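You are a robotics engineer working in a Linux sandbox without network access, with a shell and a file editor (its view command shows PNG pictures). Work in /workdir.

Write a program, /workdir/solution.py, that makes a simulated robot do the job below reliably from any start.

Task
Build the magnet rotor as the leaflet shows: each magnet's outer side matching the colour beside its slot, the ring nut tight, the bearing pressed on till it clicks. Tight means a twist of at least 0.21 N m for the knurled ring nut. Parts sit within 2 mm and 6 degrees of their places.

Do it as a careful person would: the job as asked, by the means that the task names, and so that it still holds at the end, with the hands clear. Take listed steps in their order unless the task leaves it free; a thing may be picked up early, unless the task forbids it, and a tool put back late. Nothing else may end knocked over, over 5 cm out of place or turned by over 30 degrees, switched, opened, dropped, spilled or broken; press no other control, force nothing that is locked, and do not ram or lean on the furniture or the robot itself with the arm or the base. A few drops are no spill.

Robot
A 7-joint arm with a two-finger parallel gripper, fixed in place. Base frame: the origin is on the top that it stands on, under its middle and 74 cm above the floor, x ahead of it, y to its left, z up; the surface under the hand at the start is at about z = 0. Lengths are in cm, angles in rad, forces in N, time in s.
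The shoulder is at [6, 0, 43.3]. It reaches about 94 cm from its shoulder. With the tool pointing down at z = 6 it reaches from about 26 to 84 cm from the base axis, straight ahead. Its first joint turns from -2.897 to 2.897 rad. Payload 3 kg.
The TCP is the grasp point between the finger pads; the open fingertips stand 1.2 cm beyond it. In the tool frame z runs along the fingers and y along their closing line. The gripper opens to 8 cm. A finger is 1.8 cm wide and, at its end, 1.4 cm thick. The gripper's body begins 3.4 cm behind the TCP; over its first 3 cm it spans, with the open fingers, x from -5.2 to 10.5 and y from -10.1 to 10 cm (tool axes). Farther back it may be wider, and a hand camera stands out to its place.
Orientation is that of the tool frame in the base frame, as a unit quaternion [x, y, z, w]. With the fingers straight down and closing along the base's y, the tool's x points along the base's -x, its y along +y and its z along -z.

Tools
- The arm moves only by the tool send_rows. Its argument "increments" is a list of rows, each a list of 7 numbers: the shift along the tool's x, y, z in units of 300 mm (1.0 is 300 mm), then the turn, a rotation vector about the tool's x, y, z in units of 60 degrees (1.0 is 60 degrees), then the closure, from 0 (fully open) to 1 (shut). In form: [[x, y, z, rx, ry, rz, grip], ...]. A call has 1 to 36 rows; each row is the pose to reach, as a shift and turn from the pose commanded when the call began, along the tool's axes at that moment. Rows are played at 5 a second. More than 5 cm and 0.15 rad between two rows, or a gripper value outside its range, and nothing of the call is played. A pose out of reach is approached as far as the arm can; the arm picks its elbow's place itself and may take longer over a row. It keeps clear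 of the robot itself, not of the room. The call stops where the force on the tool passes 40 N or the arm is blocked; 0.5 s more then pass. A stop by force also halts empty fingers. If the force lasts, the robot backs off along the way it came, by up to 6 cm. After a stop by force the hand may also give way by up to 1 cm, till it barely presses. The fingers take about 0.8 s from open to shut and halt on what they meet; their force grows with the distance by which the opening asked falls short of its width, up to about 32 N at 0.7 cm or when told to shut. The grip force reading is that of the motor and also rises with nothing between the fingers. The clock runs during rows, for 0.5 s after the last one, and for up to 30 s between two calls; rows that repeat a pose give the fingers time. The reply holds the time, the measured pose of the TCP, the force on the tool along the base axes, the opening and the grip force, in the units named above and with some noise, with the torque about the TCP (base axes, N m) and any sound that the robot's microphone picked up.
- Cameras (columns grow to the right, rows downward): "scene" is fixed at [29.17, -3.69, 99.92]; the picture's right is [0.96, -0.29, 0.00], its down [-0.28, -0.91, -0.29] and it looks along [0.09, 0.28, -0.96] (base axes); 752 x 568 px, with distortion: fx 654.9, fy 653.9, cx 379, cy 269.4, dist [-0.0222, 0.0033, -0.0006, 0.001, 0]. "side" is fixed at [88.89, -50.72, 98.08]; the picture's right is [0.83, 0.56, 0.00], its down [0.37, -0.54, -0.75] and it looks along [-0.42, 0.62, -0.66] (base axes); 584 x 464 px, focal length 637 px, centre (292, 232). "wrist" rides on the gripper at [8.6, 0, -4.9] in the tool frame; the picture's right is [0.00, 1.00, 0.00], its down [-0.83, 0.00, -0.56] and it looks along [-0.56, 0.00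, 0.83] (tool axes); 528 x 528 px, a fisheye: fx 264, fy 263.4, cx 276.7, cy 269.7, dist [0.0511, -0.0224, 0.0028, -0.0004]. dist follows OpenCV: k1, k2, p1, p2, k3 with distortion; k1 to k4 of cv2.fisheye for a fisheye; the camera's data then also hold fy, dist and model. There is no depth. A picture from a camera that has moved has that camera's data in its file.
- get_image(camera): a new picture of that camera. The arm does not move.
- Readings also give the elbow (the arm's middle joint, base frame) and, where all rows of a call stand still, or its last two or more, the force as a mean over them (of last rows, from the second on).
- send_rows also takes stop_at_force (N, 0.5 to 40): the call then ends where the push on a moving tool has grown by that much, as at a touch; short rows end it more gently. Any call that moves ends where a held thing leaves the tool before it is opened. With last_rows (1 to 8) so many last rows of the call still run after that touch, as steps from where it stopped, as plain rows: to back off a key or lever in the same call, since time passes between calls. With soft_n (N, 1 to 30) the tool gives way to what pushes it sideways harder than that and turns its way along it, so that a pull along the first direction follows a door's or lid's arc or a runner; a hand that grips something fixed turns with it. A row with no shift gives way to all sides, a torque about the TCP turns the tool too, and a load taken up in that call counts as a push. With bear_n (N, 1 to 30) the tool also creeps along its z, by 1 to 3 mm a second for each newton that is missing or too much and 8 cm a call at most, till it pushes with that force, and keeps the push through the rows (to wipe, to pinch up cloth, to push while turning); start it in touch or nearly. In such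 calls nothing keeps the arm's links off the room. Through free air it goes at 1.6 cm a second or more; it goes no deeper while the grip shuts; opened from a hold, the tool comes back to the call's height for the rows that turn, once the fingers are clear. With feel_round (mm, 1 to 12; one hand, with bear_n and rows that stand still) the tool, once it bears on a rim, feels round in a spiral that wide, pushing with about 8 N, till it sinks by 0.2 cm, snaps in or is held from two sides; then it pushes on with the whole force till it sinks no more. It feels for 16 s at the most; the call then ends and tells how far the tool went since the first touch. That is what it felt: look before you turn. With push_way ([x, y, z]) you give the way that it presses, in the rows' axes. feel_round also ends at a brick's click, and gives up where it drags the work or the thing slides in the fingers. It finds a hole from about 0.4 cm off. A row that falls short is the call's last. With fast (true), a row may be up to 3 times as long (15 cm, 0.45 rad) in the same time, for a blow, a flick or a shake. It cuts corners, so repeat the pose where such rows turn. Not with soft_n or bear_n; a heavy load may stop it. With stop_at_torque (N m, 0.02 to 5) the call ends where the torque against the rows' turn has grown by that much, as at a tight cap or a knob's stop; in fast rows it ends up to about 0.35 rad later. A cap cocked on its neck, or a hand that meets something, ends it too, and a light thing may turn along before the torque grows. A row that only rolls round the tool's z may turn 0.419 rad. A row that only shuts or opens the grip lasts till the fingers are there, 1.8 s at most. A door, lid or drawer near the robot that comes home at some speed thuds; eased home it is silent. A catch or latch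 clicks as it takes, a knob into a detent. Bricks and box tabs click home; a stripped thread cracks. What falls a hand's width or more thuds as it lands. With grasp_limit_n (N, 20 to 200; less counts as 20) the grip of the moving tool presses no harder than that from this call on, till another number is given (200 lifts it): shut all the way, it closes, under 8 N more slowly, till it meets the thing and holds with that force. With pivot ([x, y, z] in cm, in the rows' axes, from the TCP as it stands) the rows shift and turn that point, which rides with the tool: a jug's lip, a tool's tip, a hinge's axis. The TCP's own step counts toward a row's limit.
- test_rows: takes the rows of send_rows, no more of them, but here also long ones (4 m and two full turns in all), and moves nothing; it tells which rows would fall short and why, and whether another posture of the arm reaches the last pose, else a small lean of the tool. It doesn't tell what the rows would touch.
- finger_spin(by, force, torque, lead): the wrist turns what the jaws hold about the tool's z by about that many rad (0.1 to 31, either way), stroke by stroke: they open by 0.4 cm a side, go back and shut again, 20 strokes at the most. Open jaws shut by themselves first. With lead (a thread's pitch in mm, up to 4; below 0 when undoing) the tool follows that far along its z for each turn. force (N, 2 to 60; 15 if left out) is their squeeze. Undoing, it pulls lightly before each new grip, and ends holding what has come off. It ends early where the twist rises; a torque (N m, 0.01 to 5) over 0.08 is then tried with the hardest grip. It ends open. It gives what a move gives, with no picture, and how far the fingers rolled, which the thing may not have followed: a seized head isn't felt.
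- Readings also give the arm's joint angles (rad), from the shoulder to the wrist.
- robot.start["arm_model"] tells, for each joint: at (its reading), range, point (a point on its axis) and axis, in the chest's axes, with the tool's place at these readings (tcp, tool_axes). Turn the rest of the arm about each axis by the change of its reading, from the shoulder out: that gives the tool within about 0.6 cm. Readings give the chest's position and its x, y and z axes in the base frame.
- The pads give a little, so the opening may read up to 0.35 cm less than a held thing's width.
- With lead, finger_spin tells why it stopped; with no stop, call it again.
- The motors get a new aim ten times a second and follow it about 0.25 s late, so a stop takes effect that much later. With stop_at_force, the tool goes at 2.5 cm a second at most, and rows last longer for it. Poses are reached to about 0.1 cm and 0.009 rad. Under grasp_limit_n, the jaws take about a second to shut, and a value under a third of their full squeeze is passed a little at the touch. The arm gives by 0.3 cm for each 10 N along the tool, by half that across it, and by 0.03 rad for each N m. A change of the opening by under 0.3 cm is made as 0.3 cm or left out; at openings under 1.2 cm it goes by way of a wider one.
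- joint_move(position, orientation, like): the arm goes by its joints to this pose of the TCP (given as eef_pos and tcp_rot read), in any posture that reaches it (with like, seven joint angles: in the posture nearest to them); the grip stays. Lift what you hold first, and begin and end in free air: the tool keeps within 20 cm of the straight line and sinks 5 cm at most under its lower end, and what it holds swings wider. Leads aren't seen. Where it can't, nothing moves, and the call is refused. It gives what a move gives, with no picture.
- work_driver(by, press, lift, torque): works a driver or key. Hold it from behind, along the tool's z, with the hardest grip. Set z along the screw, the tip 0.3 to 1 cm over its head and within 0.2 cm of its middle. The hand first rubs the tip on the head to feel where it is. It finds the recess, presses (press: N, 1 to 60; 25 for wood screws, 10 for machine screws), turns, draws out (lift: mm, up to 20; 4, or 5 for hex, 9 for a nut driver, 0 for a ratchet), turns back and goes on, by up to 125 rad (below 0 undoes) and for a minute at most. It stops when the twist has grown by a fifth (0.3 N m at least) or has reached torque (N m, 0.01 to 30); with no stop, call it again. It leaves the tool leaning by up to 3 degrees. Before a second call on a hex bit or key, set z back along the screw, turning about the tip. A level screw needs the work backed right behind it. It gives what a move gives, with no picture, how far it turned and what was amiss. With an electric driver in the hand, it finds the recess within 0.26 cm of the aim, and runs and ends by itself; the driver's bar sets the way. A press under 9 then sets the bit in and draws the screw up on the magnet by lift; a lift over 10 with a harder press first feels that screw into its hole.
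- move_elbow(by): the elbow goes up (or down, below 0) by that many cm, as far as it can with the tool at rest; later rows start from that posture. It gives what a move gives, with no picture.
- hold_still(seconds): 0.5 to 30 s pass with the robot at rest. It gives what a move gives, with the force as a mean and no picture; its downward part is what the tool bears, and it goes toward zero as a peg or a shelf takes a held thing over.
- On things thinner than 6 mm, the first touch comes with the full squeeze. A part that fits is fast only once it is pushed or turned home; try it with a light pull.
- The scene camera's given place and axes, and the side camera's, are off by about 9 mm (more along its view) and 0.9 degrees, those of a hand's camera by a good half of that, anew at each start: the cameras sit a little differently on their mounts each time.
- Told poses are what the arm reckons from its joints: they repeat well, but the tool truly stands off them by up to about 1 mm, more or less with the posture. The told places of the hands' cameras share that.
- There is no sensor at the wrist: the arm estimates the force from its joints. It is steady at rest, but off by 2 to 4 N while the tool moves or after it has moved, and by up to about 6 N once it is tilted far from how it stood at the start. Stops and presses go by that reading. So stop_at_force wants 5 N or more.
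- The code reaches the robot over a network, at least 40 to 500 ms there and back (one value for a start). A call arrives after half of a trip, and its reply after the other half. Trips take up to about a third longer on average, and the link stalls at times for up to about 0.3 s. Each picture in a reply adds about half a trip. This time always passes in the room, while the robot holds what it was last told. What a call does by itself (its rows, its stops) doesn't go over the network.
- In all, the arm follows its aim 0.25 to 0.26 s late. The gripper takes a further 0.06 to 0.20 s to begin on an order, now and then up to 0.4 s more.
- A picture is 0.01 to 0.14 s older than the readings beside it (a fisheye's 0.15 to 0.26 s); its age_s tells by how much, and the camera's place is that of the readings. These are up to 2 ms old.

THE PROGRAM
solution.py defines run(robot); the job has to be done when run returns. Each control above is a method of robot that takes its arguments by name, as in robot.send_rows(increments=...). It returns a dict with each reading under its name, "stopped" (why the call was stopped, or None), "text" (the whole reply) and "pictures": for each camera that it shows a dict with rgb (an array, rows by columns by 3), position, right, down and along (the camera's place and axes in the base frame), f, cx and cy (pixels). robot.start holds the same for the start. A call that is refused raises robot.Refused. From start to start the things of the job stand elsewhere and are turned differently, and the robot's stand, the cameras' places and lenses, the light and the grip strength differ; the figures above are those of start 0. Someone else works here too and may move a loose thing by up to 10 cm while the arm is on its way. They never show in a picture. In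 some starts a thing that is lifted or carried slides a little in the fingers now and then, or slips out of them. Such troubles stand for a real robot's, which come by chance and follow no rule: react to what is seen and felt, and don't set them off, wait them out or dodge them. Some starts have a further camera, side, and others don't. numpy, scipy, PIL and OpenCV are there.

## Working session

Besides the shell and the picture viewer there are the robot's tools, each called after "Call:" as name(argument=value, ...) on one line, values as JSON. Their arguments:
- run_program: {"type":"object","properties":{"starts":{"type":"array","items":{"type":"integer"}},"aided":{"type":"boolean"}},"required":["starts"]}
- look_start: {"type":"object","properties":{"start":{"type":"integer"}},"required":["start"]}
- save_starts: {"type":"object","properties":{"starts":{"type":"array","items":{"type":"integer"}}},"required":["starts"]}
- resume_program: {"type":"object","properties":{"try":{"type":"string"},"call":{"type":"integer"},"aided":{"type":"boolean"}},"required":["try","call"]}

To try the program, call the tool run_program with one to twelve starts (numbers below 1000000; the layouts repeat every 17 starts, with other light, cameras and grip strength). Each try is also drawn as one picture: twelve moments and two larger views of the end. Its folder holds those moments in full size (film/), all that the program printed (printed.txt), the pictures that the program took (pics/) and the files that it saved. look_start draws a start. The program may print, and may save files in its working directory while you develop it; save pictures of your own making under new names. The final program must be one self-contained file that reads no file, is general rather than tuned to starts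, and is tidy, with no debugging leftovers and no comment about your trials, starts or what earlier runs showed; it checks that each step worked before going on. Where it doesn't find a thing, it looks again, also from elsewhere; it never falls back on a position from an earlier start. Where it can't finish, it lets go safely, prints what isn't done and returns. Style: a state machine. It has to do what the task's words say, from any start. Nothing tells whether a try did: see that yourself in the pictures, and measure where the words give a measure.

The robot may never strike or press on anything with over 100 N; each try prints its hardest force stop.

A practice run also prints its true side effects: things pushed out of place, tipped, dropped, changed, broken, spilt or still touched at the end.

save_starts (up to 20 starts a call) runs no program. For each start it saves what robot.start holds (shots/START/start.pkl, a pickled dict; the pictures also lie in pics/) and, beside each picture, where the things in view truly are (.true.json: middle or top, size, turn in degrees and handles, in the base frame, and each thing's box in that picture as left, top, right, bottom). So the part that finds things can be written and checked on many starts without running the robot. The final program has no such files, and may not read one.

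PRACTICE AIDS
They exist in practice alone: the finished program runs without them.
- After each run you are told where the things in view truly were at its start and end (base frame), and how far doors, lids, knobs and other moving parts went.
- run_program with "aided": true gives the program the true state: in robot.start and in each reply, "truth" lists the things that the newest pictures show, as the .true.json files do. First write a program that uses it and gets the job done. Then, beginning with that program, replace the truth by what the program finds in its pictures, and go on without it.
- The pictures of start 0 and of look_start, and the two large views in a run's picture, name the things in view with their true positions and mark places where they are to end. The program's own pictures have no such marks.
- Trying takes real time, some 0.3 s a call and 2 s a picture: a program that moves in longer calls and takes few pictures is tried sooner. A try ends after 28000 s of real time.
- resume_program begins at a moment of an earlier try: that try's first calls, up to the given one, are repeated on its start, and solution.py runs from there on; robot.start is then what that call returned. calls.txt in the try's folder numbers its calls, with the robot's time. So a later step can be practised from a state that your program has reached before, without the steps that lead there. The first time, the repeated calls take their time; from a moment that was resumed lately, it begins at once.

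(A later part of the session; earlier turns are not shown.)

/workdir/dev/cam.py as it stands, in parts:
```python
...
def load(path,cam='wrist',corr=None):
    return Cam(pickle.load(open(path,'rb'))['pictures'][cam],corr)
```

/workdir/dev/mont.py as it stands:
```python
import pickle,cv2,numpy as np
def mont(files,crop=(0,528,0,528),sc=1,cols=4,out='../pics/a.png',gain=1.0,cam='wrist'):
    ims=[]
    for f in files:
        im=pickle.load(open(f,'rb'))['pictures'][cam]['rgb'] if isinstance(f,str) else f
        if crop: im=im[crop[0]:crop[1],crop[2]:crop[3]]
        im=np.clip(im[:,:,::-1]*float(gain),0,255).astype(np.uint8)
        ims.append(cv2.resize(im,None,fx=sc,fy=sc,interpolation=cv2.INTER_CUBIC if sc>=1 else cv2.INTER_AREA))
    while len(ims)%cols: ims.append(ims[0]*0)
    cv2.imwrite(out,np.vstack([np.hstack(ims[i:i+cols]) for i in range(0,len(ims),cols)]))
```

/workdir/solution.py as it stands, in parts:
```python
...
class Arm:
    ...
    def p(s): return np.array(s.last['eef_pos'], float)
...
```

```bash
mkdir -p /workdir/src; cd /workdir; cat > src/a_head.py <<'EOF'
"""Builds the magnet rotor: shaft, core, six magnets, balancing plate, ring nut, bearing.

Lengths are in cm, angles in rad, forces in N; places are in the base frame unless said otherwise.
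"""
from collections import namedtuple

import cv2
import numpy as np
from scipy import ndimage
from scipy.optimize import least_squares
from scipy.spatial.transform import Rotation

TAU = 2 * np.pi
UP = np.array([0.0, 0.0, 1.0])


class Trouble(Exception):
    """A step did not work out; the state machine decides how to go on."""


# ---------------------------------------------------------------- geometry

def turn(vector):
    return Rotation.from_rotvec(vector).as_matrix()


def wrap(angle, period=TAU):
    return (angle + period / 2) % period - period / 2


def heading(angle):
    """Level unit vector(s) at this angle."""
    return np.stack([np.cos(angle), np.sin(angle), np.zeros_like(angle)], axis=-1)


def bearing_of(vector):
    return np.arctan2(vector[1], vector[0])


def flat_distance(a, b):
    return float(np.hypot(a[0] - b[0], a[1] - b[1]))


class Pose(namedtuple("Pose", "p R")):
    """A place and an orientation; a * b is b, given in a's frame, seen from outside."""

    def __mul__(self, other):
        return Pose(self.p + self.R @ other.p, self.R @ other.R)

    def inverse(self):
        return Pose(-self.R.T @ self.p, self.R.T)

    def apply(self, points):
        return np.asarray(points, float) @ self.R.T + self.p

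    def moved(self, shift):
        return Pose(self.p + shift, self.R)

    def raised(self, height):
        return self.moved(height * UP)

    def at_height(self, z):
        return self.raised(z - self.p[2])

    def turned(self, vector, about=None):
        about = self.p if about is None else about
        return Pose(about + turn(vector) @ (self.p - about), turn(vector) @ self.R)

    def angle_to(self, other):
        return Rotation.from_matrix(other.R @ self.R.T).as_rotvec()

    def toward(self, other, share):
        return Pose(self.p + share * (other.p - self.p), turn(share * self.angle_to(other)) @ self.R)

    @property
    def yaw(self):
        return bearing_of(self.R[:, 0])


def upright(place, yaw=0.0):
    return Pose(np.array(place, float), turn(yaw * UP))


def tool_pose(place, yaw, lean=0.0):
    """Fingers down, the camera's side toward yaw; a lean above 0 tips the wrist to that side."""
    return Pose(np.array(place, float), turn(yaw * UP) @ turn([0, lean, 0]) @ np.diag([1.0, -1.0, -1.0]))
EOF
cat > src/b_arm.py <<'EOF'


# ---------------------------------------------------------------- obstacles

HAND_BOXES = [  # tool frame: x from, to, y from, to, z from, to
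    (-2.2, 2.2, -10.2, 10.2, -11.5, -3.4),
    (-5.3, -2.2, -1.9, 1.9, -8.5, -4.4),
    (7.0, 11.2, -1.7, 1.7, -8.8, -4.7),
    (2.2, 7.5, -0.7, 0.7, -10.4, -6.8),
    (-4.6, 4.6, -4.6, 4.6, -27.0, -10.0),
    (-2.5, 5.0, -10.0, 10.0, -15.5, -11.0),
]
FINGERTIP = 1.2


def hand_boxes(gap, load=None):
    """Boxes round the hand at this opening, and round what it holds, as rows of middle and half size."""
    boxes = list(HAND_BOXES) + ([load] if load is not None else [])
    for side in (-1, 1):
        for thickness, z_from, z_to in ((1.45, -0.6, FINGERTIP), (2.0, -1.6, -0.6), (2.7, -3.4, -1.6)):
            boxes.append((-1.0, 1.0, *sorted((side * gap / 2, side * (gap / 2 + thickness))), z_from, z_to))
    boxes = np.array(boxes).reshape(-1, 3, 2)
    return boxes.mean(axis=2), (boxes[..., 1] - boxes[..., 0]) / 2


def cylinder_points(place, radius, z_from, z_to):
    """Points on the wall and the top of an upright cylinder; heights count from its place."""
    rings = [(radius, z) for z in np.arange(z_to, z_from - 0.01, -0.8)]
    rings += [(r, z_to) for r in np.arange(radius - 0.8, 0, -0.8)]
    return np.vstack([place + r * heading(np.linspace(0, TAU, int(10 * r) + 3, endpoint=False)) + z * UP
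                      for r, z in rings])


def box_points(pose, half_x, half_y, heights, step=0.8):
    x, y, z = np.meshgrid(np.linspace(-half_x, half_x, int(2 * half_x / step) + 2),
                          np.linspace(-half_y, half_y, int(2 * half_y / step) + 2), heights)
    return pose.apply(np.stack([x, y, z], axis=-1).reshape(-1, 3))


def platform_points():
    """The rim of the plate that the robot stands on."""
    middle = np.array([-2.3, 4.6, 0.0])
    points = box_points(upright(middle), 17.0, 17.3, [5.8, 7.2, 8.6, 10.0], 1.2)
    return points[np.abs(points - middle)[:, :2].max(axis=1) > 16.5]


def clearance(pose, boxes, points):
    """The least distance between the hand at this pose and the points."""
    near = points[np.abs(points - pose.p).max(axis=1) < 28]
    if not len(near):
        return 10.0
    outside = np.abs(((near - pose.p) @ pose.R)[:, None] - boxes[0]) - boxes[1]
    return float((np.linalg.norm(np.maximum(outside, 0), axis=2) + np.minimum(outside.max(axis=2), 0)).min())


def along(poses, step=2.0):
    """Poses at short steps on straight lines through these."""
    way = [poses[0]]
    for a, b in zip(poses, poses[1:]):
        count = int(max(np.linalg.norm(b.p - a.p), 12 * np.linalg.norm(a.angle_to(b))) / step) + 1
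        way += [a.toward(b, k / count) for k in range(1, count + 1)]
    return way


# ---------------------------------------------------------------- the arm

class Kinematics:
    """The arm's joints, from the model that the robot gives."""

    FAMILIES = ([0.0, 0.5, 0.0, 2.3, 0.0, 0.4, 0.0],  # elbow up, to the left, to the right
                [1.3, 1.0, -1.0, 2.5, 1.7, 0.8, -1.1],
                [-1.3, 1.0, 1.0, 2.5, -1.7, 0.8, 1.1])

    def __init__(self, start):
        model, chest = start["arm_model"], np.array(start["chest position"])
        self.zero = np.array(model["at"])
        self.low, self.high = np.array(model["range"]).T + [[0.04], [-0.04]]
        self.low[5] = max(self.low[5], -0.3)  # beyond this the hand comes too near the forearm
        self.points = np.array(model["point"]) + chest
        self.axes = np.array(model["axis"]) / np.linalg.norm(model["axis"], axis=1)[:, None]
        self.tool = Pose(np.array(model["tcp"]) + chest, np.array(model["tool_axes"]).T)
        self.skew = np.array([np.cross(np.eye(3), axis) for axis in self.axes])
        self.shoulder = self.points[0]

    def forward(self, joints):
        """The tool's pose, and a point on each joint's axis and its direction."""
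        angle = (joints - self.zero)[:, None, None]
        turns = np.eye(3) + np.sin(angle) * self.skew + (1 - np.cos(angle)) * (self.skew @ self.skew)
        R, shift, points, axes = np.eye(3), np.zeros(3), np.empty((7, 3)), np.empty((7, 3))
        for k in range(7):
            points[k], axes[k] = R @ self.points[k] + shift, R @ self.axes[k]
            R = R @ turns[k]
            shift = points[k] - R @ self.points[k]
        return Pose(shift, R) * self.tool, points, axes

    def solve(self, pose, joints):
        """Joint angles near the given ones that reach the pose, or None."""
        for _ in range(30):
            tool, points, axes = self.forward(joints)
            error = np.r_[(pose.p - tool.p) / 30, tool.angle_to(pose)]
            if np.abs(error).max() < 5e-4:
                return joints
            jacobian = np.r_[np.cross(axes, tool.p - points).T / 30, axes.T]
            free = np.ones(7)
            for _ in range(2):
                step = free * (jacobian.T @ np.linalg.solve((jacobian * free) @ jacobian.T + 1e-4 * np.eye(6), error))
                free = free * ~(((joints <= self.low) & (step < 0)) | ((joints >= self.high) & (step > 0)))
            joints = np.clip(joints + step * min(1.0, 0.4 / np.abs(step).max()), self.low, self.high)
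        return None

    def follow(self, poses, joints):
        """The joint angles along a way, or None where it can't be followed."""
        track = []
        for pose in poses:
            before, joints = joints, self.solve(pose, joints)
            if joints is None or (track and np.abs(joints - before).max() > 0.5):
                return None
            track.append(joints)
        return np.array(track)

    def seeds(self, pose):
        """A first guess of the joint angles for each family of postures."""
        side = bearing_of(pose.p - self.shoulder)
        middle = (self.low[6] + self.high[6]) / 2
        for family in self.FAMILIES:
            joints = np.array(family)
            joints[0] += side
            joints[6] = middle + wrap(joints[6] + side + np.pi - pose.yaw - middle)
            yield np.clip(joints, self.low, self.high)

    def strain(self, track):
        """Grows as the joints come near their ends."""
        room = np.minimum(track - self.low, self.high - track).min(axis=0)
        wanted = np.array([0.3, 0.15, 0.3, 0.12, 0.3, 0.2, 0.35])
        return float((np.maximum(1 - room / wanted, 0) ** 2).sum())

    def link_clearance(self, joints, obstacles):
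        """The least distance between the forearm with the wrist and the obstacles."""
        _, points, _ = self.forward(joints)
        spine = np.vstack([np.linspace(points[3], points[4], 8), points[6]])
        high = obstacles[obstacles[:, 2] > spine[:, 2].min() - 12]
        return float(np.linalg.norm(high[:, None] - spine, axis=2).min()) - 7.5 if len(high) else 10.0


Route = namedtuple("Route", "way joints cost")  # poses from the travel height down, and the joints at the first


class Arm:
    """Moves the hand and keeps track of the pose that was commanded last."""

    TRAVEL_HEIGHT = 22.0

    def __init__(self, robot):
        self.robot, self.reply = robot, robot.start
        self.kinematics = Kinematics(robot.start)
        self.aim = self.pose
        self.gap_asked = min(8.0, self.gap)
        self.load = None  # a box round what the hand holds, in the tool frame
        self.way_out = []
        self.sounds = ""

    @property
    def pose(self):
        return Pose(np.array(self.reply["eef_pos"], float), Rotation.from_quat(self.reply["tcp_rot"]).as_matrix())

    @property
    def joints(self):
        return np.array(self.reply["joint angles"], float)

    @property
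    def gap(self):
        return self.reply["finger_gap"]

    @property
    def force(self):
        return np.array(self.reply.get("mean force", self.reply["ft_force"]), float)

    def take(self, reply):
        self.reply = reply
        self.sounds += " ".join(str(value) for key, value in reply.items() if "sound" in key)
        return reply

    def send(self, poses, gap=None, **options):
        """Plays these poses as rows; tells whether the call was stopped."""
        self.gap_asked = self.gap_asked if gap is None else gap
        closure = float(np.clip(1 - self.gap_asked / 8, 0, 1))
        rows = [[*map(float, self.aim.R.T @ (pose.p - self.aim.p) / 30),
                 *map(float, self.aim.R.T @ self.aim.angle_to(pose) / (TAU / 6)), closure] for pose in poses]
        try:
            self.take(self.robot.send_rows(increments=rows, **options))
        except self.robot.Refused as refusal:
            raise Trouble(f"a move was refused: {refusal}") from None
        fell_short = "out of reach" in self.reply["text"]
        if self.reply["stopped"] or fell_short or "bear_n" in options:
            self.aim = self.pose
        else:
            self.aim = poses[-1]
        return bool(self.reply["stopped"])

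    def steps(self, goal, step, turn_step=0.13):
        count = int(np.ceil(max(np.linalg.norm(goal.p - self.aim.p) / step,
                                np.linalg.norm(self.aim.angle_to(goal)) / turn_step, 1)))
        return [self.aim.toward(goal, k / count) for k in range(1, count + 1)]

    def move(self, goal, step=3.0, gap=None, rest=0):
        """A straight move through free air."""
        for _ in range(4):
            rows = self.steps(goal, step) + [goal] * rest
            if self.send(rows[:36], gap):
                raise Trouble(f"the arm was stopped: {self.reply['stopped']}")
            if len(rows) <= 36 and np.linalg.norm(self.pose.p - goal.p) < 0.3:
                return
        raise Trouble("the arm can't reach its aim")

    def place_exactly(self, goal, step=2.0, within=0.035, tries=4):
        """Moves, then takes out what error is left."""
        self.move(goal, step, rest=1)
        for _ in range(tries):
            if flat_distance(self.pose.p, goal.p) < within and abs(self.pose.p[2] - goal.p[2]) < 2 * within:
                break
            self.aim = self.aim.toward(self.pose, 0.5)
            self.move(goal, rest=1)

    def touch(self, goal, force, step=0.25):
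        """Moves slowly until something is met; tells whether it was."""
        while True:
            rows = self.steps(goal, step)
            if self.send(rows[:36], stop_at_force=force):
                return True
            if len(rows) <= 36:
                return False

    def set_gap(self, gap, **options):
        self.send([self.aim] * 3, gap, **options)

    def route(self, poses, gap, obstacles, load=None):
        """Plans the way from the travel height down through these poses; None if there is none."""
        kinematics, boxes, best = self.kinematics, hand_boxes(gap, load), None
        outward = heading(bearing_of(poses[0].p - kinematics.shoulder))
        for shift in (0.0, 5.0, 10.0, -5.0):
            gate = poses[0].at_height(max(self.TRAVEL_HEIGHT, poses[0].p[2])).moved(shift * outward)
            if shift and min(clearance(pose, boxes, obstacles) for pose in along([gate, poses[0]])) < 1.0:
                continue
            way_up = along([*poses[::-1], gate], 3.0)
            for family, seed in enumerate(kinematics.seeds(poses[-1])):
                track = kinematics.follow(way_up, seed)
                if track is None or kinematics.link_clearance(track[0], obstacles) < 1.0:
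                    continue
                cost = kinematics.strain(track) + 0.25 * (family > 0) + 0.02 * abs(shift)
                if best is None or cost < best.cost:
                    best = Route([gate, *poses], track[-1], cost)
                if best.cost < 0.2:
                    return best
        return best

    def leave(self):
        """Goes straight up, then back out the way that it came in."""
        for pose in self.way_out:
            if flat_distance(pose.p, self.aim.p) < 4.0:
                pose = self.aim.at_height(max(pose.p[2], self.aim.p[2]))
            if np.linalg.norm(pose.p - self.aim.p) > 0.5:
                self.move(pose)
        self.way_out = []

    def travel(self, route, obstacles, gap=None):
        """Goes by the joints to the top of a route, then down to its first pose."""
        self.leave()
        gate, kinematics = route.way[0], self.kinematics
        boxes = hand_boxes(8.0, self.load)
        for lift in (0.0, 7.0, 14.0, 21.0):
            start, end = self.aim.at_height(max(self.aim.p[2], self.TRAVEL_HEIGHT + lift)), gate.raised(lift)
            first, last = kinematics.solve(start, self.joints), kinematics.solve(end, route.joints)
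            first = self.joints if first is None and not lift else first
            if first is None or last is None:
                continue
            swing = np.linspace(first, last, 16)
            if all(min(clearance(kinematics.forward(joints)[0], boxes, obstacles),
                       kinematics.link_clearance(joints, obstacles)) > 2.5 for joints in swing[1:-1]):
                break
        else:
            raise Trouble("no free way for the arm")
        if start.p[2] > self.aim.p[2] + 0.5:
            self.move(start)
        self.swing_to(end, last)
        self.way_out = [route.way[1], gate] if flat_distance(gate.p, route.way[1].p) > 1 else [gate]
        if lift:
            self.move(gate)
        self.move(route.way[1], gap=gap, rest=1)

    def swing_to(self, goal, joints):
        try:
            self.take(self.robot.joint_move(position=goal.p.tolist(), like=joints.tolist(),
                                            orientation=Rotation.from_matrix(goal.R).as_quat().tolist()))
        except self.robot.Refused as refusal:
            raise Trouble(f"a swing was refused: {refusal}") from None
        self.aim = goal if np.linalg.norm(self.pose.p - goal.p) < 0.3 else self.pose
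        if self.reply["stopped"]:
            raise Trouble(f"the arm was stopped: {self.reply['stopped']}")
EOF
cat > dev/dbg.py <<'EOF'

import pickle
def short(a, tag=''):
    l=a.reply
    extra={k:v for k,v in l.items() if k not in ('stopped','text','time','eef_pos','tcp_rot','ft_force','mean force','torque','finger_gap','grasp_force','joint angles','elbow','chest position','chest axes','pictures','truth') and 'joints allow' not in k and 'stopped in' not in k}
    print(tag, f"t{l['time']}", l['eef_pos'], f'yaw{np.degrees(a.pose.yaw):.1f}', 'F',l.get('mean force',l['ft_force']),'Tz',l['torque'][2],'gap',l['finger_gap'],l['grasp_force'], (l['stopped'] or '')[:60], extra or '')
def truth(a, *names, tag=None):
    o=a.robot.get_image(camera='wrist')
    if tag: pickle.dump(o, open(f'{tag}.pkl', 'wb'))
    print('     ', '; '.join(f"{t['name'].split()[-1]} {t['centre']} y{t['yaw']:.0f} t{t['tilt']}" for t in o.get('truth',[]) if any(n in t['name'] for n in names) and np.hypot(*(np.array(t['centre'][:2])-a.pose.p[:2]))<5))
EOF
cat > dev/e7.py <<'EOF'
def run(robot):
    a = Arm(robot); F=np.array([52.29,-4.23,0]); rad=np.radians; O=platform_points()
    def to(p,hover,gap=None):
        r=a.route([p.raised(hover),p],4,O); a.travel(r,O,gap); print('  route',np.round(r.joints,2),round(r.cost,2),np.round(r.way[0].p,1),'->',np.round(a.joints,2))
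    a.move(a.aim.at_height(22),gap=8)
    C=np.array([27.8,6.1,0]); g=tool_pose(C+3.3*UP,rad(20+90)); to(g,5); a.place_exactly(g); a.set_gap(0); short(a,'grip')
    g=tool_pose(F+8.5*UP,rad(-135)); to(g,7.5)
    for z in (12,10,9,8.3):
        s=a.touch(g.at_height(z),8); short(a,f'down{z}')
        if s: break
    truth(a,'core','shaft',tag='co3')
    a.set_gap(7.2); short(a,'open'); a.move(g.at_height(14)); truth(a,'core','shaft',tag='co5')
    M0=np.array([60.81,-16.97,0]); u=heading(rad(-45))
    for i,(m,slot,off) in enumerate([(0,-45,(0,0)),(1,135,(0,0)),(2,15,(0.07,0)),(3,75,(0,0.07)),(4,-105,(-0.12,0)),(5,-165,(0,-0.12))]):
        g=tool_pose(M0+3.2*m*u+3.6*UP,rad(135)); to(g,4,2.8); a.place_exactly(g); a.set_gap(0)
        S=F+(2.05+off[0])*heading(rad(slot))+off[1]*heading(rad(slot+90)); g=tool_pose(S+9.6*UP,rad(slot))
        to(g,3.5); a.place_exactly(g.at_height(11.7)); print('err',np.round(g.R.T@(a.pose.p-S),2)); truth(a,'magnet','core',tag=f'm{i}c')
        for z in (11.1,10.6,9.6):
            s=a.touch(g.at_height(z),8); short(a,f'down{z}')
            if s: break
        if s:
            a.send([a.aim]*5,bear_n=6,feel_round=2); short(a,'feel')
            s=a.touch(a.aim.at_height(9.6),8); short(a,'down')
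        a.set_gap(2.4); short(a,'open'); a.move(a.aim.at_height(13)); truth(a,'magnet','core',tag=f'm{i}e')
EOF
cat src/a_head.py src/b_arm.py dev/dbg.py dev/e7.py > solution.py; sed -n 30,42p runs/005_start10/calls.txt | tr '\n' ';'
```

```text
30 33.1 s send_rows;31 33.2 s get_image;32 35.7 s send_rows;33 35.8 s get_image;34 38.6 s send_rows;35 38.7 s get_image;36 40.8 s send_rows;37 40.9 s get_image;38 42.2 s send_rows;39 46.5 s joint_move;40 49.3 s send_rows;41 50.3 s send_rows;42 51.3 s send_rows;
```

Call:
resume_program(try="runs/005_start10", call=38, aided=true)

```text
start 10: the program ran to its end; ended at 228 s after 120 calls; force stops 0; side effects: none; picture: runs/008_start10/film.png
truly, at the start (base frame, cm): rotor shaft middle [48.2, -19.6, 5.5], turned -115.0 degrees; balancing plate middle [37.0, 13.4, 0.4], turned 131.0 degrees; slotted rotor core middle [27.8, 6.1, 1.5], turned 20.0 degrees; rotor magnet middle [60.8, -17.0, 1.9], turned -45.0 degrees; rotor magnet middle [63.1, -19.2, 1.9], turned 135.0 degrees; rotor magnet middle [65.3, -21.5, 1.9], turned 135.0 degrees; rotor magnet middle [67.6, -23.8, 1.9], turned -45.0 degrees; rotor magnet middle [69.9, -26.0, 1.9], turned 135.0 degrees; rotor magnet middle [72.1, -28.3, 1.9], turned -45.0 degrees; knurled ring nut middle [65.2, -4.0, 0.6], turned 112.0 degrees; rotor bearing middle [74.0, -4.1, 0.4], turned -90.0 degrees
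truly, at the end (base frame, cm): rotor shaft middle [52.3, -4.2, 6.7], turned -45.0 degrees; balancing plate middle [37.0, 13.4, 0.4], turned 131.0 degrees; slotted rotor core middle [52.3, -4.2, 6.7], turned 135.0 degrees; rotor magnet middle [53.8, -5.7, 6.7], turned 134.0 degrees; rotor magnet middle [50.9, -2.7, 6.7], turned 135.0 degrees; rotor magnet middle [54.3, -3.7, 6.7], turned 14.0 degrees; rotor magnet middle [52.8, -2.2, 6.7], turned -105.0 degrees; rotor magnet middle [51.8, -6.3, 6.7], turned -105.0 degrees; rotor magnet middle [50.3, -4.7, 6.7], turned 15.0 degrees; knurled ring nut middle [65.2, -4.0, 0.6], turned 112.0 degrees; rotor bearing middle [74.0, -4.1, 0.4], turned -90.0 degrees; leaflet middle [78.5, 13.1, 13.3], turned -51.0 degrees
0.    1.63 -0.    0.83  0.4 ] 0.0 [ 69.9 -26.   22. ] -> [-0.4   0.97  0.01  1.53 -0.01  0.64  0.4 ]
  route [-0.13  0.15  0.    2.53 -0.    0.46 -1.44] 0.0 [51.8 -6.1 22. ] -> [-0.15  0.41  0.01  2.49 -0.03  0.24 -1.41]
err [ 1.000e-02 -2.000e-02 -1.173e+01]
      core [52.3, -4.2, 6.7] y136 t0; magnet [53.8, -5.7, 6.7] y135 t0; magnet [50.8, -2.8, 6.7] y136 t0; magnet [54.3, -3.7, 6.7] y15 t0; magnet [52.8, -2.2, 6.7] y-104 t0; magnet [51.9, -6.1, 10.0] y-105 t0
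down11.1 t195.0 [51.81, -6.11, 11.43] yaw-105.2 F [0.0, 1.2, -0.7] Tz 0.07 gap 1.51 31.5 stopped in row 3: the force on the tool changed by as much a 
feel t199.7 [51.77, -6.24, 9.37] yaw-104.7 F [-0.43, 0.29, 2.4] Tz 0.1 gap 1.51 32.2 stopped in row 5: it sank and bears again, or is held from t {'the tool went since the first touch': [-0.07, -0.04, -1.96]}
down t200.5 [51.78, -6.23, 9.57] yaw-104.7 F [-0.3, 2.7, -1.5] Tz -0.05 gap 1.51 32.2  
open t202.1 [51.78, -6.23, 9.57] yaw-104.7 F [-0.32, 2.7, -1.32] Tz -0.05 gap 2.41 0.1  
      core [52.3, -4.2, 6.7] y135 t0; magnet [53.8, -5.7, 6.7] y135 t0; magnet [50.8, -2.7, 6.7] y135 t0; magnet [54.3, -3.7, 6.7] y15 t0; magnet [52.8, -2.2, 6.7] y-104 t0; magnet [51.8, -6.3, 6.7] y-105 t0
  route [-0.4   0.77 -0.    1.47 -0.    0.9   0.38] 0.0 [ 72.1 -28.3  22. ] -> [-0.39  1.06 -0.02  1.37  0.03  0.72  0.37]
  route [-0.1   0.11  0.    2.58 -0.    0.45 -0.37] 0.0 [50.3 -4.6 22. ] -> [-0.12  0.38  0.01  2.54 -0.01  0.22 -0.36]
err [  0.02  -0.   -11.67]
      core [52.3, -4.2, 6.7] y135 t0; magnet [53.8, -5.7, 6.7] y135 t0; magnet [50.8, -2.7, 6.7] y135 t0; magnet [54.3, -3.7, 6.7] y15 t0; magnet [52.8, -2.2, 6.7] y-104 t0; magnet [51.8, -6.3, 6.7] y-105 t0; magnet [50.3, -4.7, 9.9] y15 t1
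down11.1 t220.8 [50.3, -4.7, 11.33] yaw-164.9 F [-0.3, 0.1, 0.6] Tz 0.06 gap 1.51 32.3 stopped in row 3: the force on the tool changed by as much a 
feel t224.9 [50.25, -4.67, 9.38] yaw-164.9 F [-0.88, 0.28, 2.81] Tz 0.03 gap 1.51 31.9 stopped in row 5: it sank and bears again, or is held from t {'the tool went since the first touch': [-0.04, 0.02, -1.94]}
down t225.7 [50.25, -4.68, 9.58] yaw-164.9 F [-0.4, 1.1, -0.9] Tz 0.01 gap 1.51 31.8  
open t227.1 [50.25, -4.69, 9.56] yaw-164.9 F [-0.48, 1.29, -0.83] Tz 0.0 gap 2.41 0.1  
      core [52.3, -4.2, 6.7] y135 t0; magnet [53.8, -5.7, 6.7] y134 t0; magnet [50.9, -2.7, 6.7] y135 t0; magnet [54.3, -3.7, 6.7] y14 t0; magnet [52.8, -2.2, 6.7] y-105 t0; magnet [51.8, -6.3, 6.7] y-105 t0; magnet [50.3, -4.7, 6.7] y15 t0
```

```bash
cd /workdir; cut -c1-260 runs/008_start10/printed.txt | head -50; tail -1 runs/008_start10/calls.txt
```

```text
  route [ 2.24  0.59 -1.71  2.87  1.08  0.68  0.76] 0.56 [37.4  8.8 22. ] -> [ 1.72  0.73 -0.83  2.88  2.03  0.58  0.16]
grip t53.5 [27.8, 6.1, 3.26] yaw110.0 F [-0.11, 0.25, 0.19] Tz 0.08 gap 5.76 31.7  
  route [-0.09  0.15  0.    2.52 -0.    0.47 -0.88] 0.0 [52.3 -4.2 22. ] -> [-0.09  0.32  0.    2.5  -0.01  0.32 -0.86]
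down12 t66.7 [52.26, -4.19, 12.0] yaw-135.3 F [1.1, 0.8, -4.0] Tz 0.06 gap 5.76 31.9  
down10 t69.0 [52.25, -4.26, 9.93] yaw-135.2 F [0.3, -0.4, -4.5] Tz 0.15 gap 5.76 32.4  
down9 t70.4 [52.25, -4.18, 8.98] yaw-135.3 F [-0.2, 0.2, -3.6] Tz 0.09 gap 5.76 32.1  
down8.3 t71.8 [52.25, -4.22, 8.73] yaw-135.2 F [-0.9, 0.6, -2.8] Tz 0.1 gap 5.76 32.5 stopped in row 3: the force on the tool changed by as much a 
      shaft [52.4, -4.2, 6.7] y-44 t1; core [52.4, -4.2, 7.0] y135 t1
open t73.5 [52.28, -4.21, 8.75] yaw-135.2 F [-0.94, 1.28, 0.08] Tz 0.12 gap 7.16 0.1  
      shaft [52.3, -4.2, 6.7] y-44 t0; core [52.3, -4.2, 6.7] y135 t0
  route [-0.3   0.39 -0.    2.13 -0.    0.61  0.49] 0.0 [ 60.8 -17.   22. ] -> [-0.29  0.73 -0.01  2.05  0.03  0.36  0.47]
  route [-0.12  0.19 -0.    2.47 -0.    0.49 -2.47] 0.0 [53.7 -5.7 22. ] -> [-0.14  0.44  0.02  2.43 -0.02  0.28 -2.45]
err [-3.00e-02 -1.00e-02 -1.17e+01]
      core [52.3, -4.2, 6.7] y135 t0; magnet [53.8, -5.7, 10.0] y135 t1
down11.1 t93.7 [53.74, -5.67, 11.07] yaw-45.0 F [-0.1, 1.0, -0.5] Tz 0.14 gap 1.51 32.4  
down10.6 t94.7 [53.73, -5.66, 10.58] yaw-45.0 F [-0.8, -0.7, 0.6] Tz 0.14 gap 1.51 32.3  
down9.6 t96.1 [53.8, -5.67, 9.59] yaw-45.0 F [-0.8, 0.6, 0.4] Tz 0.14 gap 1.51 32.1  
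open t97.5 [53.8, -5.67, 9.6] yaw-45.0 F [-0.75, 0.6, 0.53] Tz 0.14 gap 2.41 0.2  
      core [52.3, -4.2, 6.7] y135 t0; magnet [53.8, -5.7, 6.7] y135 t0
  route [-0.32  0.46 -0.    2.02 -0.    0.66  0.46] 0.0 [ 63.1 -19.2  22. ] -> [-0.31  0.78 -0.01  1.93  0.02  0.43  0.45]
  route [-0.06  0.12 -0.    2.57 -0.    0.45  0.72] 0.0 [50.8 -2.8 22. ] -> [-0.06  0.39 -0.    2.53  0.01  0.22  0.72]
err [-1.000e-02 -1.000e-02 -1.169e+01]
      core [52.3, -4.2, 6.7] y135 t0; magnet [53.8, -5.7, 6.7] y135 t0; magnet [50.9, -2.8, 10.0] y135 t1
down11.1 t120.0 [50.85, -2.77, 11.12] yaw135.1 F [-1.6, 1.9, -0.5] Tz 0.07 gap 1.51 32.0  
down10.6 t121.0 [50.84, -2.78, 10.57] yaw135.0 F [-1.4, 1.0, 0.0] Tz 0.23 gap 1.51 32.6  
down9.6 t122.5 [50.86, -2.76, 9.56] yaw135.0 F [-0.7, 0.7, -0.5] Tz 0.05 gap 1.51 31.7  
open t123.9 [50.84, -2.76, 9.57] yaw135.0 F [0.1, 0.34, 0.17] Tz -0.04 gap 2.41 0.0  
      core [52.3, -4.2, 6.7] y135 t0; magnet [53.8, -5.7, 6.7] y135 t0; magnet [50.9, -2.8, 6.7] y136 t0
  route [-0.35  0.53 -0.    1.9  -0.    0.71  0.44] 0.0 [ 65.3 -21.5  22. ] -> [-0.33  0.84 -0.02  1.82  0.03  0.48  0.42]
  route [-1.47  0.91  1.36  2.35 -1.18  0.99 -2.71] 0.25 [54.3 -3.7 22. ] -> [-1.29  0.98  1.09  2.3  -1.36  0.86 -2.62]
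err [  0.   -0.  -11.7]
      core [52.3, -4.2, 6.7] y135 t0; magnet [53.8, -5.7, 6.7] y135 t0; magnet [50.9, -2.8, 6.7] y136 t0; magnet [54.4, -3.7, 10.0] y15 t1
down11.1 t145.6 [54.35, -3.67, 11.07] yaw14.8 F [-1.1, 0.6, -0.7] Tz 0.19 gap 1.51 31.4  
down10.6 t146.6 [54.34, -3.67, 10.62] yaw14.8 F [-2.0, 1.6, -0.6] Tz 0.03 gap 1.51 31.9  
down9.6 t148.0 [54.33, -3.64, 9.63] yaw14.8 F [-0.8, 1.4, -0.3] Tz 0.03 gap 1.51 31.7  
open t149.6 [54.32, -3.66, 9.63] yaw14.8 F [-0.74, 1.41, -0.13] Tz 0.04 gap 2.41 0.0  
      core [52.3, -4.2, 6.7] y135 t0; magnet [53.8, -5.7, 6.7] y135 t0; magnet [50.9, -2.8, 6.7] y135 t0; magnet [54.4, -3.7, 6.7] y14 t0
  route [-0.37  0.6  -0.    1.77 -0.    0.77  0.42] 0.0 [ 67.6 -23.8  22. ] -> [-0.36  0.9  -0.01  1.69  0.02  0.56  0.4 ]
  route [-0.05  0.16 -0.    2.51 -0.    0.47  1.78] 0.08 [52.8 -2.2 22. ] -> [-0.05  0.42  0.    2.47 -0.01  0.26  1.79]
err [-1.000e-02  1.000e-02 -1.172e+01]
      core [52.3, -4.2, 6.7] y135 t0; magnet [53.8, -5.7, 6.7] y135 t0; magnet [50.9, -2.8, 6.7] y135 t0; magnet [54.4, -3.7, 6.7] y14 t0; magnet [52.8, -2.2, 10.0] y-105 t2
down11.1 t171.9 [52.85, -2.21, 11.24] yaw75.0 F [-0.6, 1.3, 2.1] Tz 0.09 gap 1.51 31.9  
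down10.6 t172.9 [52.78, -2.17, 10.56] yaw75.0 F [1.8, 0.4, -0.4] Tz 0.21 gap 1.51 32.3  
down9.6 t174.4 [52.77, -2.2, 9.57] yaw75.0 F [1.6, -0.2, -1.1] Tz 0.1 gap 1.51 32.1  
open t175.8 [52.78, -2.2, 9.57] yaw75.0 F [1.42, -0.09, -0.82] Tz 0.09 gap 2.41 0.1  
      core [52.3, -4.2, 6.7] y136 t0; magnet [53.8, -5.7, 6.7] y135 t0; magnet [50.8, -2.8, 6.7] y136 t0; magnet [54.3, -3.7, 6.7] y15 t0; magnet [52.8, -2.2, 6.7] y-104 t0
  route [-0.39  0.68 -0.    1.63 -0.    0.83  0.4 ] 0.0 [ 69.9 -26.   22. ] -> [-0.4   0.97  0.01  1.53 -0.01  0.64  0.4 ]
  route [-0.13  0.15  0.    2.53 -0.    0.46 -1.44] 0.0 [51.8 -6.1 22. ] -> [-0.15  0.41  0.01  2.49 -0.03  0.24 -1.41]
err [ 1.000e-02 -2.000e-02 -1.173e+01]
      core [52.3, -4.2, 6.7] y136 t0; magnet [53.8, -5.7, 6.7] y135 t0; magnet [50.8, -2.8, 6.7] y136 t0; magnet [54.3, -3.7, 6.7] y15 t0; magnet [52.8, -2.2, 6.7] y-104 t0; magnet [51.9, -6.1, 10.0] y-105 t0
158 228.2 s get_image
```

```bash
cd /workdir; cat > dev/e8.py <<'EOF'
def run(robot):
    a = Arm(robot); F=np.array([52.29,-4.23,0]); rad=np.radians; O=platform_points()
    def to(p,hover,gap=None):
        r=a.route([p.raised(hover),p],4,O); a.travel(r,O,gap)
    a.move(a.aim.at_height(22),gap=8)
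    C=np.array([37,13.4,0]); g=tool_pose(C+1.35*UP,rad(200)); to(g,5); a.place_exactly(g); a.set_gap(0); short(a,'grip')
    g=tool_pose(F+9.4*UP,rad(180)); to(g,5); truth(a,'plate',tag='pl1')
    s=a.touch(g.at_height(9.2),8); short(a,'down'); a.set_gap(7.2); a.move(g.at_height(15)); truth(a,'plate','core',tag='pl2')
    C=np.array([65.2,-4,0]); g=tool_pose(C+1.45*UP,rad(0)); to(g,5,4.5); a.place_exactly(g); a.set_gap(0); short(a,'grip')
    g=tool_pose(F+10.5*UP,rad(180)); to(g,4); truth(a,'nut',tag='nu1')
    s=a.touch(g.at_height(10.2),6); short(a,'down'); truth(a,'nut',tag='nu2')
    for k in range(3):
        a.take(robot.finger_spin(by=12,force=15,torque=0.3,lead=1.5)); short(a,'spin'); truth(a,'nut','core','plate','shaft',tag=f'nu3{k}')
        if a.reply['stopped']: break
    print(a.reply['text'])
    a.aim=a.pose; a.gap_asked=a.gap; a.set_gap(4.5); a.move(a.aim.at_height(15)); truth(a,'nut',tag='nu4')
    C=np.array([74,-4.1,0]); g=tool_pose(C+1.35*UP,rad(135)); to(g,5,4.5); a.place_exactly(g); a.set_gap(0); short(a,'grip')
    g=tool_pose(F+11.9*UP,rad(180)); to(g,3); a.place_exactly(g.at_height(13.9)); truth(a,'bearing',tag='be1')
    for f in (6,10,15):
        s=a.touch(g.at_height(11.0),f); short(a,'down'); truth(a,'bearing',tag='be2')
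    a.set_gap(4.5); a.move(a.aim.at_height(15)); truth(a,'bearing',tag='be3')
    print(a.sounds)
EOF
cat src/a_head.py src/b_arm.py dev/dbg.py dev/e8.py > solution.py
```

```text
(no output)
```

Call:
resume_program(try="runs/008_start10", call=158, aided=true)

```text
start 10: the program crashed; ended at 437 s after 38 calls; force stops 1, the hardest at 40 N; side effects: none; picture: runs/009_start10/film.png
truly, at the start (base frame, cm): rotor shaft middle [48.2, -19.6, 5.5], turned -115.0 degrees; balancing plate middle [37.0, 13.4, 0.4], turned 131.0 degrees; slotted rotor core middle [27.8, 6.1, 1.5], turned 20.0 degrees; rotor magnet middle [60.8, -17.0, 1.9], turned -45.0 degrees; rotor magnet middle [63.1, -19.2, 1.9], turned 135.0 degrees; rotor magnet middle [65.3, -21.5, 1.9], turned 135.0 degrees; rotor magnet middle [67.6, -23.8, 1.9], turned -45.0 degrees; rotor magnet middle [69.9, -26.0, 1.9], turned 135.0 degrees; rotor magnet middle [72.1, -28.3, 1.9], turned -45.0 degrees; knurled ring nut middle [65.2, -4.0, 0.6], turned 112.0 degrees; rotor bearing middle [74.0, -4.1, 0.4], turned -90.0 degrees
truly, at the end (base frame, cm): rotor shaft middle [52.3, -4.3, 6.7], turned -49.0 degrees; balancing plate middle [52.3, -4.3, 8.6], turned 108.0 degrees; slotted rotor core middle [52.3, -4.3, 6.7], turned 130.0 degrees; rotor magnet middle [53.7, -5.9, 6.7], turned 130.0 degrees; rotor magnet middle [50.9, -2.7, 6.7], turned 130.0 degrees; rotor magnet middle [59.3, -26.0, 0.3], turned -36.0 degrees; rotor magnet middle [53.0, -2.3, 6.7], turned -109.0 degrees; rotor magnet middle [51.6, -6.2, 6.7], turned -109.0 degrees; rotor magnet middle [50.2, -4.7, 6.7], turned 10.0 degrees; knurled ring nut middle [52.3, -4.3, 9.7], turned 28.0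 degrees; rotor bearing middle [74.0, -4.1, 0.4], turned -90.0 degrees; leaflet middle [78.7, 13.2, 13.3], turned -51.0 degrees
2.3, -4.3, 6.7] y134 t0
grip t272.8 [65.18, -4.01, 1.47] yaw-0.1 F [0.08, 1.33, -1.36] Tz -0.02 gap 2.7 32.4  
      nut [52.3, -4.2, 13.7] y-68 t0
down t285.1 [52.28, -4.26, 11.05] yaw179.8 F [0.4, 0.6, -4.7] Tz 0.03 gap 2.7 32.2 stopped in row 16: the force on the tool changed by as much  
      nut [52.3, -4.3, 10.2] y-68 t0
spin t326.8 [52.28, -4.29, 10.85] yaw32.0 F [-0.26, 0.93, -0.68] Tz 0.0 gap 4.21 0.1  {'fingers rolled': 12.008, 'strokes': 5}
      shaft [52.3, -4.2, 6.7] y-49 t0; plate [52.3, -4.3, 8.6] y108 t0; core [52.3, -4.2, 6.7] y130 t0; nut [52.3, -4.2, 10.0] y-36 t0
spin t377.8 [52.28, -4.18, 10.73] yaw63.9 F [-0.39, 0.33, -0.47] Tz 0.03 gap 4.21 0.0  {'fingers rolled': 12.008, 'strokes': 5}
      shaft [52.3, -4.3, 6.7] y-49 t0; plate [52.3, -4.3, 8.6] y108 t0; core [52.3, -4.3, 6.7] y130 t0; nut [52.3, -4.3, 9.8] y-4 t0
spin t428.1 [52.26, -4.27, 10.63] yaw96.2 F [-1.1, -0.15, -0.75] Tz 0.06 gap 4.21 0.1  {'fingers rolled': 12.008, 'strokes': 5}
      shaft [52.3, -4.3, 6.7] y-49 t0; plate [52.3, -4.3, 8.6] y108 t0; core [52.3, -4.3, 6.7] y130 t0; nut [52.3, -4.3, 9.7] y28 t0
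time: 428.1
eef_pos: [52.26, -4.27, 10.63]
tcp_rot: [0.668, 0.744, 0.009, -0.004]
ft_force: [-1.1, -0.2, -0.7]
mean force: [-1.1, -0.15, -0.75]
torque: [0.07, -0.14, 0.06]
finger_gap: 4.21
grasp_force: 0.1
joint angles: [0.223, 0.51, -0.223, 2.433, 0.56, 0.239, 0.944]
elbow: [28.31, 3.2, 67.0]
chest position: [-0.02, 0.0, 43.3]
chest axes: [[1.0, 0.0, 0.0], [0.0, 1.0, 0.0], [0.0, 0.0, 1.0]]
fingers rolled: 12.008
strokes: 5
      nut [52.3, -4.3, 9.7] y28 t0
Traceback (most recent call last):
  File "solution.py", line 411, in run
    C=np.array([74,-4.1,0]); g=tool_pose(C+1.35*UP,rad(135)); to(g,5,4.5); a.place_exactly(g); a.set_gap(0); short(a,'grip')
                                                                           ~~~~~~~~~~~~~~~^^^
  File "solution.py", line 303, in place_exactly
    self.move(goal, step, rest=1)
    ~~~~~~~~~^^^^^^^^^^^^^^^^^^^^
  File "solution.py", line 296, in move
    raise Trouble(f"the arm was stopped: {self.reply['stopped']}")
<run_path>.Trouble: the arm was stopped: stopped in row 2: the force on the tool passed its limit at 40 N (the readings are from after the stop); the commanded pose is now the measured one
```

```bash
cd /workdir; cut -c1-400 runs/009_start10/printed.txt | head -14
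```

```text
grip t244.6 [36.99, 13.42, 1.36] yaw-160.1 F [0.41, 0.61, 1.66] Tz 0.06 gap 5.62 32.8  
      plate [52.3, -4.2, 13.5] y111 t0
down t257.9 [52.26, -4.27, 9.5] yaw-179.8 F [-1.0, 0.9, 0.9] Tz -0.03 gap 5.62 32.0 stopped in row 21: the force on the tool changed by as much  
      plate [52.3, -4.2, 8.6] y111 t0; core [52.3, -4.3, 6.7] y134 t0
grip t272.8 [65.18, -4.01, 1.47] yaw-0.1 F [0.08, 1.33, -1.36] Tz -0.02 gap 2.7 32.4  
      nut [52.3, -4.2, 13.7] y-68 t0
down t285.1 [52.28, -4.26, 11.05] yaw179.8 F [0.4, 0.6, -4.7] Tz 0.03 gap 2.7 32.2 stopped in row 16: the force on the tool changed by as much  
      nut [52.3, -4.3, 10.2] y-68 t0
spin t326.8 [52.28, -4.29, 10.85] yaw32.0 F [-0.26, 0.93, -0.68] Tz 0.0 gap 4.21 0.1  {'fingers rolled': 12.008, 'strokes': 5}
      shaft [52.3, -4.2, 6.7] y-49 t0; plate [52.3, -4.3, 8.6] y108 t0; core [52.3, -4.2, 6.7] y130 t0; nut [52.3, -4.2, 10.0] y-36 t0
spin t377.8 [52.28, -4.18, 10.73] yaw63.9 F [-0.39, 0.33, -0.47] Tz 0.03 gap 4.21 0.0  {'fingers rolled': 12.008, 'strokes': 5}
      shaft [52.3, -4.3, 6.7] y-49 t0; plate [52.3, -4.3, 8.6] y108 t0; core [52.3, -4.3, 6.7] y130 t0; nut [52.3, -4.3, 9.8] y-4 t0
spin t428.1 [52.26, -4.27, 10.63] yaw96.2 F [-1.1, -0.15, -0.75] Tz 0.06 gap 4.21 0.1  {'fingers rolled': 12.008, 'strokes': 5}
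      shaft [52.3, -4.3, 6.7] y-49 t0; plate [52.3, -4.3, 8.6] y108 t0; core [52.3, -4.3, 6.7] y130 t0; nut [52.3, -4.3, 9.7] y28 t0
```

```bash
cd /workdir; ls runs/009_start10/film; cd dev; python3 -c "
import pickle
for n in ['pl1','pl2','nu1','nu2','nu30','nu4']:
    o=pickle.load(open(f'../runs/009_start10/{n}.pkl','rb'))
    print(n,[t['centre'] for t in o['truth'] if 'magnet' in t['name']])
from mont import *
mont([f'../runs/009_start10/{k}.pkl' for k in ('pl1','pl2','nu1','nu2','nu32','nu4')],(200,460,130,430),1.05,6,gain=1.5)"; sed -n '156,175p' ../runs/009_start10/calls.txt | tr '\n' ';'
```

```text
00_41s.png
01_61s.png
02_71s.png
03_90s.png
04_110s.png
05_130s.png
06_144s.png
07_171s.png
08_201s.png
09_258s.png
10_327s.png
11_437s.png
pl1 [[53.7, -5.8, 6.7], [50.8, -2.8, 6.7], [59.3, -26.0, 0.3], [52.9, -2.2, 6.7], [51.7, -6.3, 6.7], [50.2, -4.8, 6.7]]
pl2 [[53.7, -5.8, 6.7], [50.8, -2.8, 6.7], [59.3, -26.0, 0.3], [52.9, -2.2, 6.7], [51.7, -6.3, 6.7], [50.2, -4.8, 6.7]]
nu1 [[53.7, -5.8, 6.7], [50.8, -2.8, 6.7], [59.3, -26.0, 0.3], [52.9, -2.2, 6.7], [51.7, -6.3, 6.7], [50.2, -4.8, 6.7]]
nu2 [[53.7, -5.8, 6.7], [50.8, -2.8, 6.7], [59.3, -26.0, 0.3], [52.9, -2.2, 6.7], [51.7, -6.3, 6.7], [50.2, -4.8, 6.7]]
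nu30 [[53.7, -5.8, 6.7], [51.0, -2.6, 6.7], [59.3, -26.0, 0.3], [53.0, -2.3, 6.7], [51.6, -6.2, 6.7], [50.3, -4.6, 6.7]]
nu4 [[53.7, -5.9, 6.7], [50.9, -2.7, 6.7], [59.3, -26.0, 0.3], [53.0, -2.3, 6.7], [51.6, -6.2, 6.7], [50.2, -4.7, 6.7]]
156 232.1 s send_rows;157 233.1 s send_rows;158 233.2 s get_image;159 234.7 s send_rows;160 239.6 s joint_move;161 241.6 s send_rows;162 243.0 s send_rows;163 244.6 s send_rows;164 246.6 s send_rows;165 251.3 s joint_move;166 252.7 s send_rows;167 252.8 s get_image;168 257.9 s send_rows;169 259.4 s send_rows;170 260.4 s send_rows;171 260.4 s get_image;172 261.7 s send_rows;173 266.7 s joint_move;174 268.7 s send_rows;175 270.1 s send_rows;
```

View /workdir/pics/a.png

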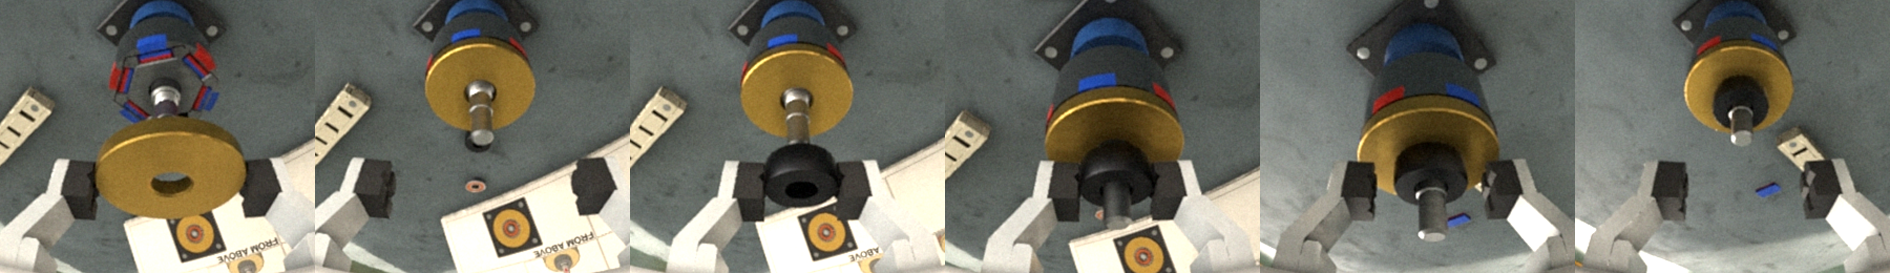

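```bash
cd /workdir; diff <(cut -d' ' -f2,4 runs/008_start10/calls.txt) <(cut -d' ' -f2,4 runs/009_start10/calls.txt | head -158) | head -8; paste <(sed -n '88,108p' runs/008_start10/calls.txt) <(sed -n '88,108p' runs/009_start10/calls.txt); cd dev; python3 -c "
import cv2,numpy as np
ims=[cv2.imread(f'../runs/009_start10/film/{n}.png') for n in ('05_130s','06_144s')]; print(ims[0].shape)
cv2.imwrite('../pics/a.png',np.hstack(ims))"
```

```text
45,52c45,53
< 56.5 send_rows
< 61.7 joint_move
< 62.9 send_rows
< 66.7 send_rows
< 69.0 send_rows
< 70.4 send_rows
< 71.8 send_rows
88 123.9 s send_rows	88 122.6 s send_rows
89 124.9 s send_rows	89 123.7 s send_rows
90 125.0 s get_image	90 123.7 s get_image
91 126.2 s send_rows	91 125.0 s send_rows
92 128.3 s joint_move	92 127.0 s joint_move
93 130.1 s send_rows	93 128.9 s send_rows
94 131.3 s send_rows	94 130.1 s send_rows
95 132.3 s send_rows	95 131.1 s send_rows
96 133.3 s send_rows	96 132.1 s send_rows
97 134.7 s send_rows	97 133.5 s send_rows
98 136.8 s send_rows	98 135.6 s send_rows
99 141.8 s joint_move	99 135.7 s joint_move
100 143.2 s send_rows	100 137.1 s send_rows
101 144.3 s send_rows	101 138.1 s send_rows
102 144.4 s get_image	102 138.2 s get_image
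103 145.6 s send_rows	103 139.4 s send_rows
104 146.6 s send_rows	104 140.4 s send_rows
105 148.0 s send_rows	105 141.8 s send_rows
106 149.6 s send_rows	106 143.2 s send_rows
107 150.6 s send_rows	107 144.4 s send_rows
108 150.7 s get_image	108 144.5 s get_image
(400, 640, 3)
```

View /workdir/pics/a.png

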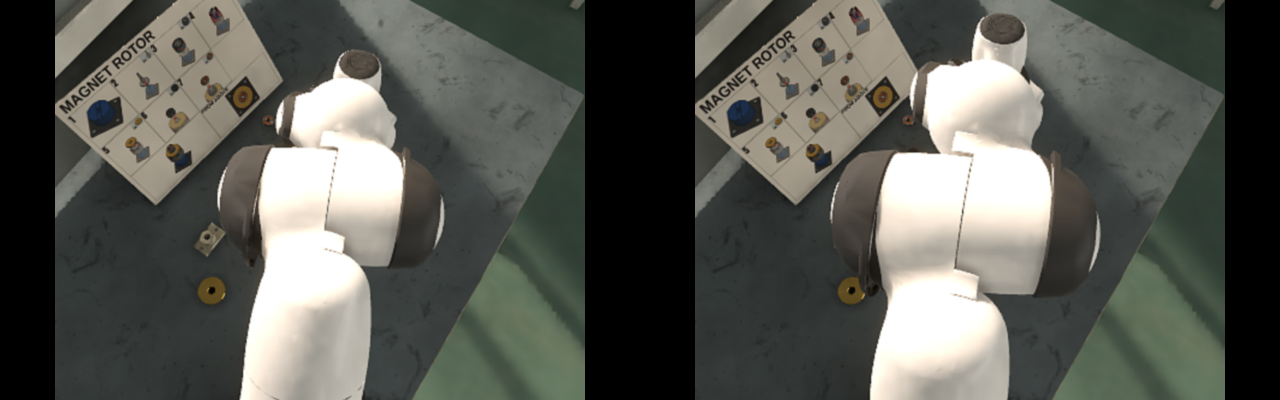

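```bash
cd /workdir; python3 - <<'EOF'
s=open('dev/e8.py').read()
s=s.replace("""    for k in range(3):
        a.take(robot.finger_spin(by=12,force=15,torque=0.3,lead=1.5))""","""    for k in range(2):
        a.take(robot.finger_spin(by=25,force=15,torque=0.3,lead=1.0))""")
s=s.replace("print(a.reply['text'])","a.take(robot.finger_spin(by=3,force=15,torque=0.3,lead=1.0)); short(a,'spin'); truth(a,'nut','core','plate','shaft')")
s=s.replace("g=tool_pose(C+1.35*UP,rad(135))","g=tool_pose(C+1.35*UP,rad(220))")
open('dev/e8.py','w').write(s)
EOF
cat src/a_head.py src/b_arm.py dev/dbg.py dev/e8.py > solution.py
```

```text
(no output)
```

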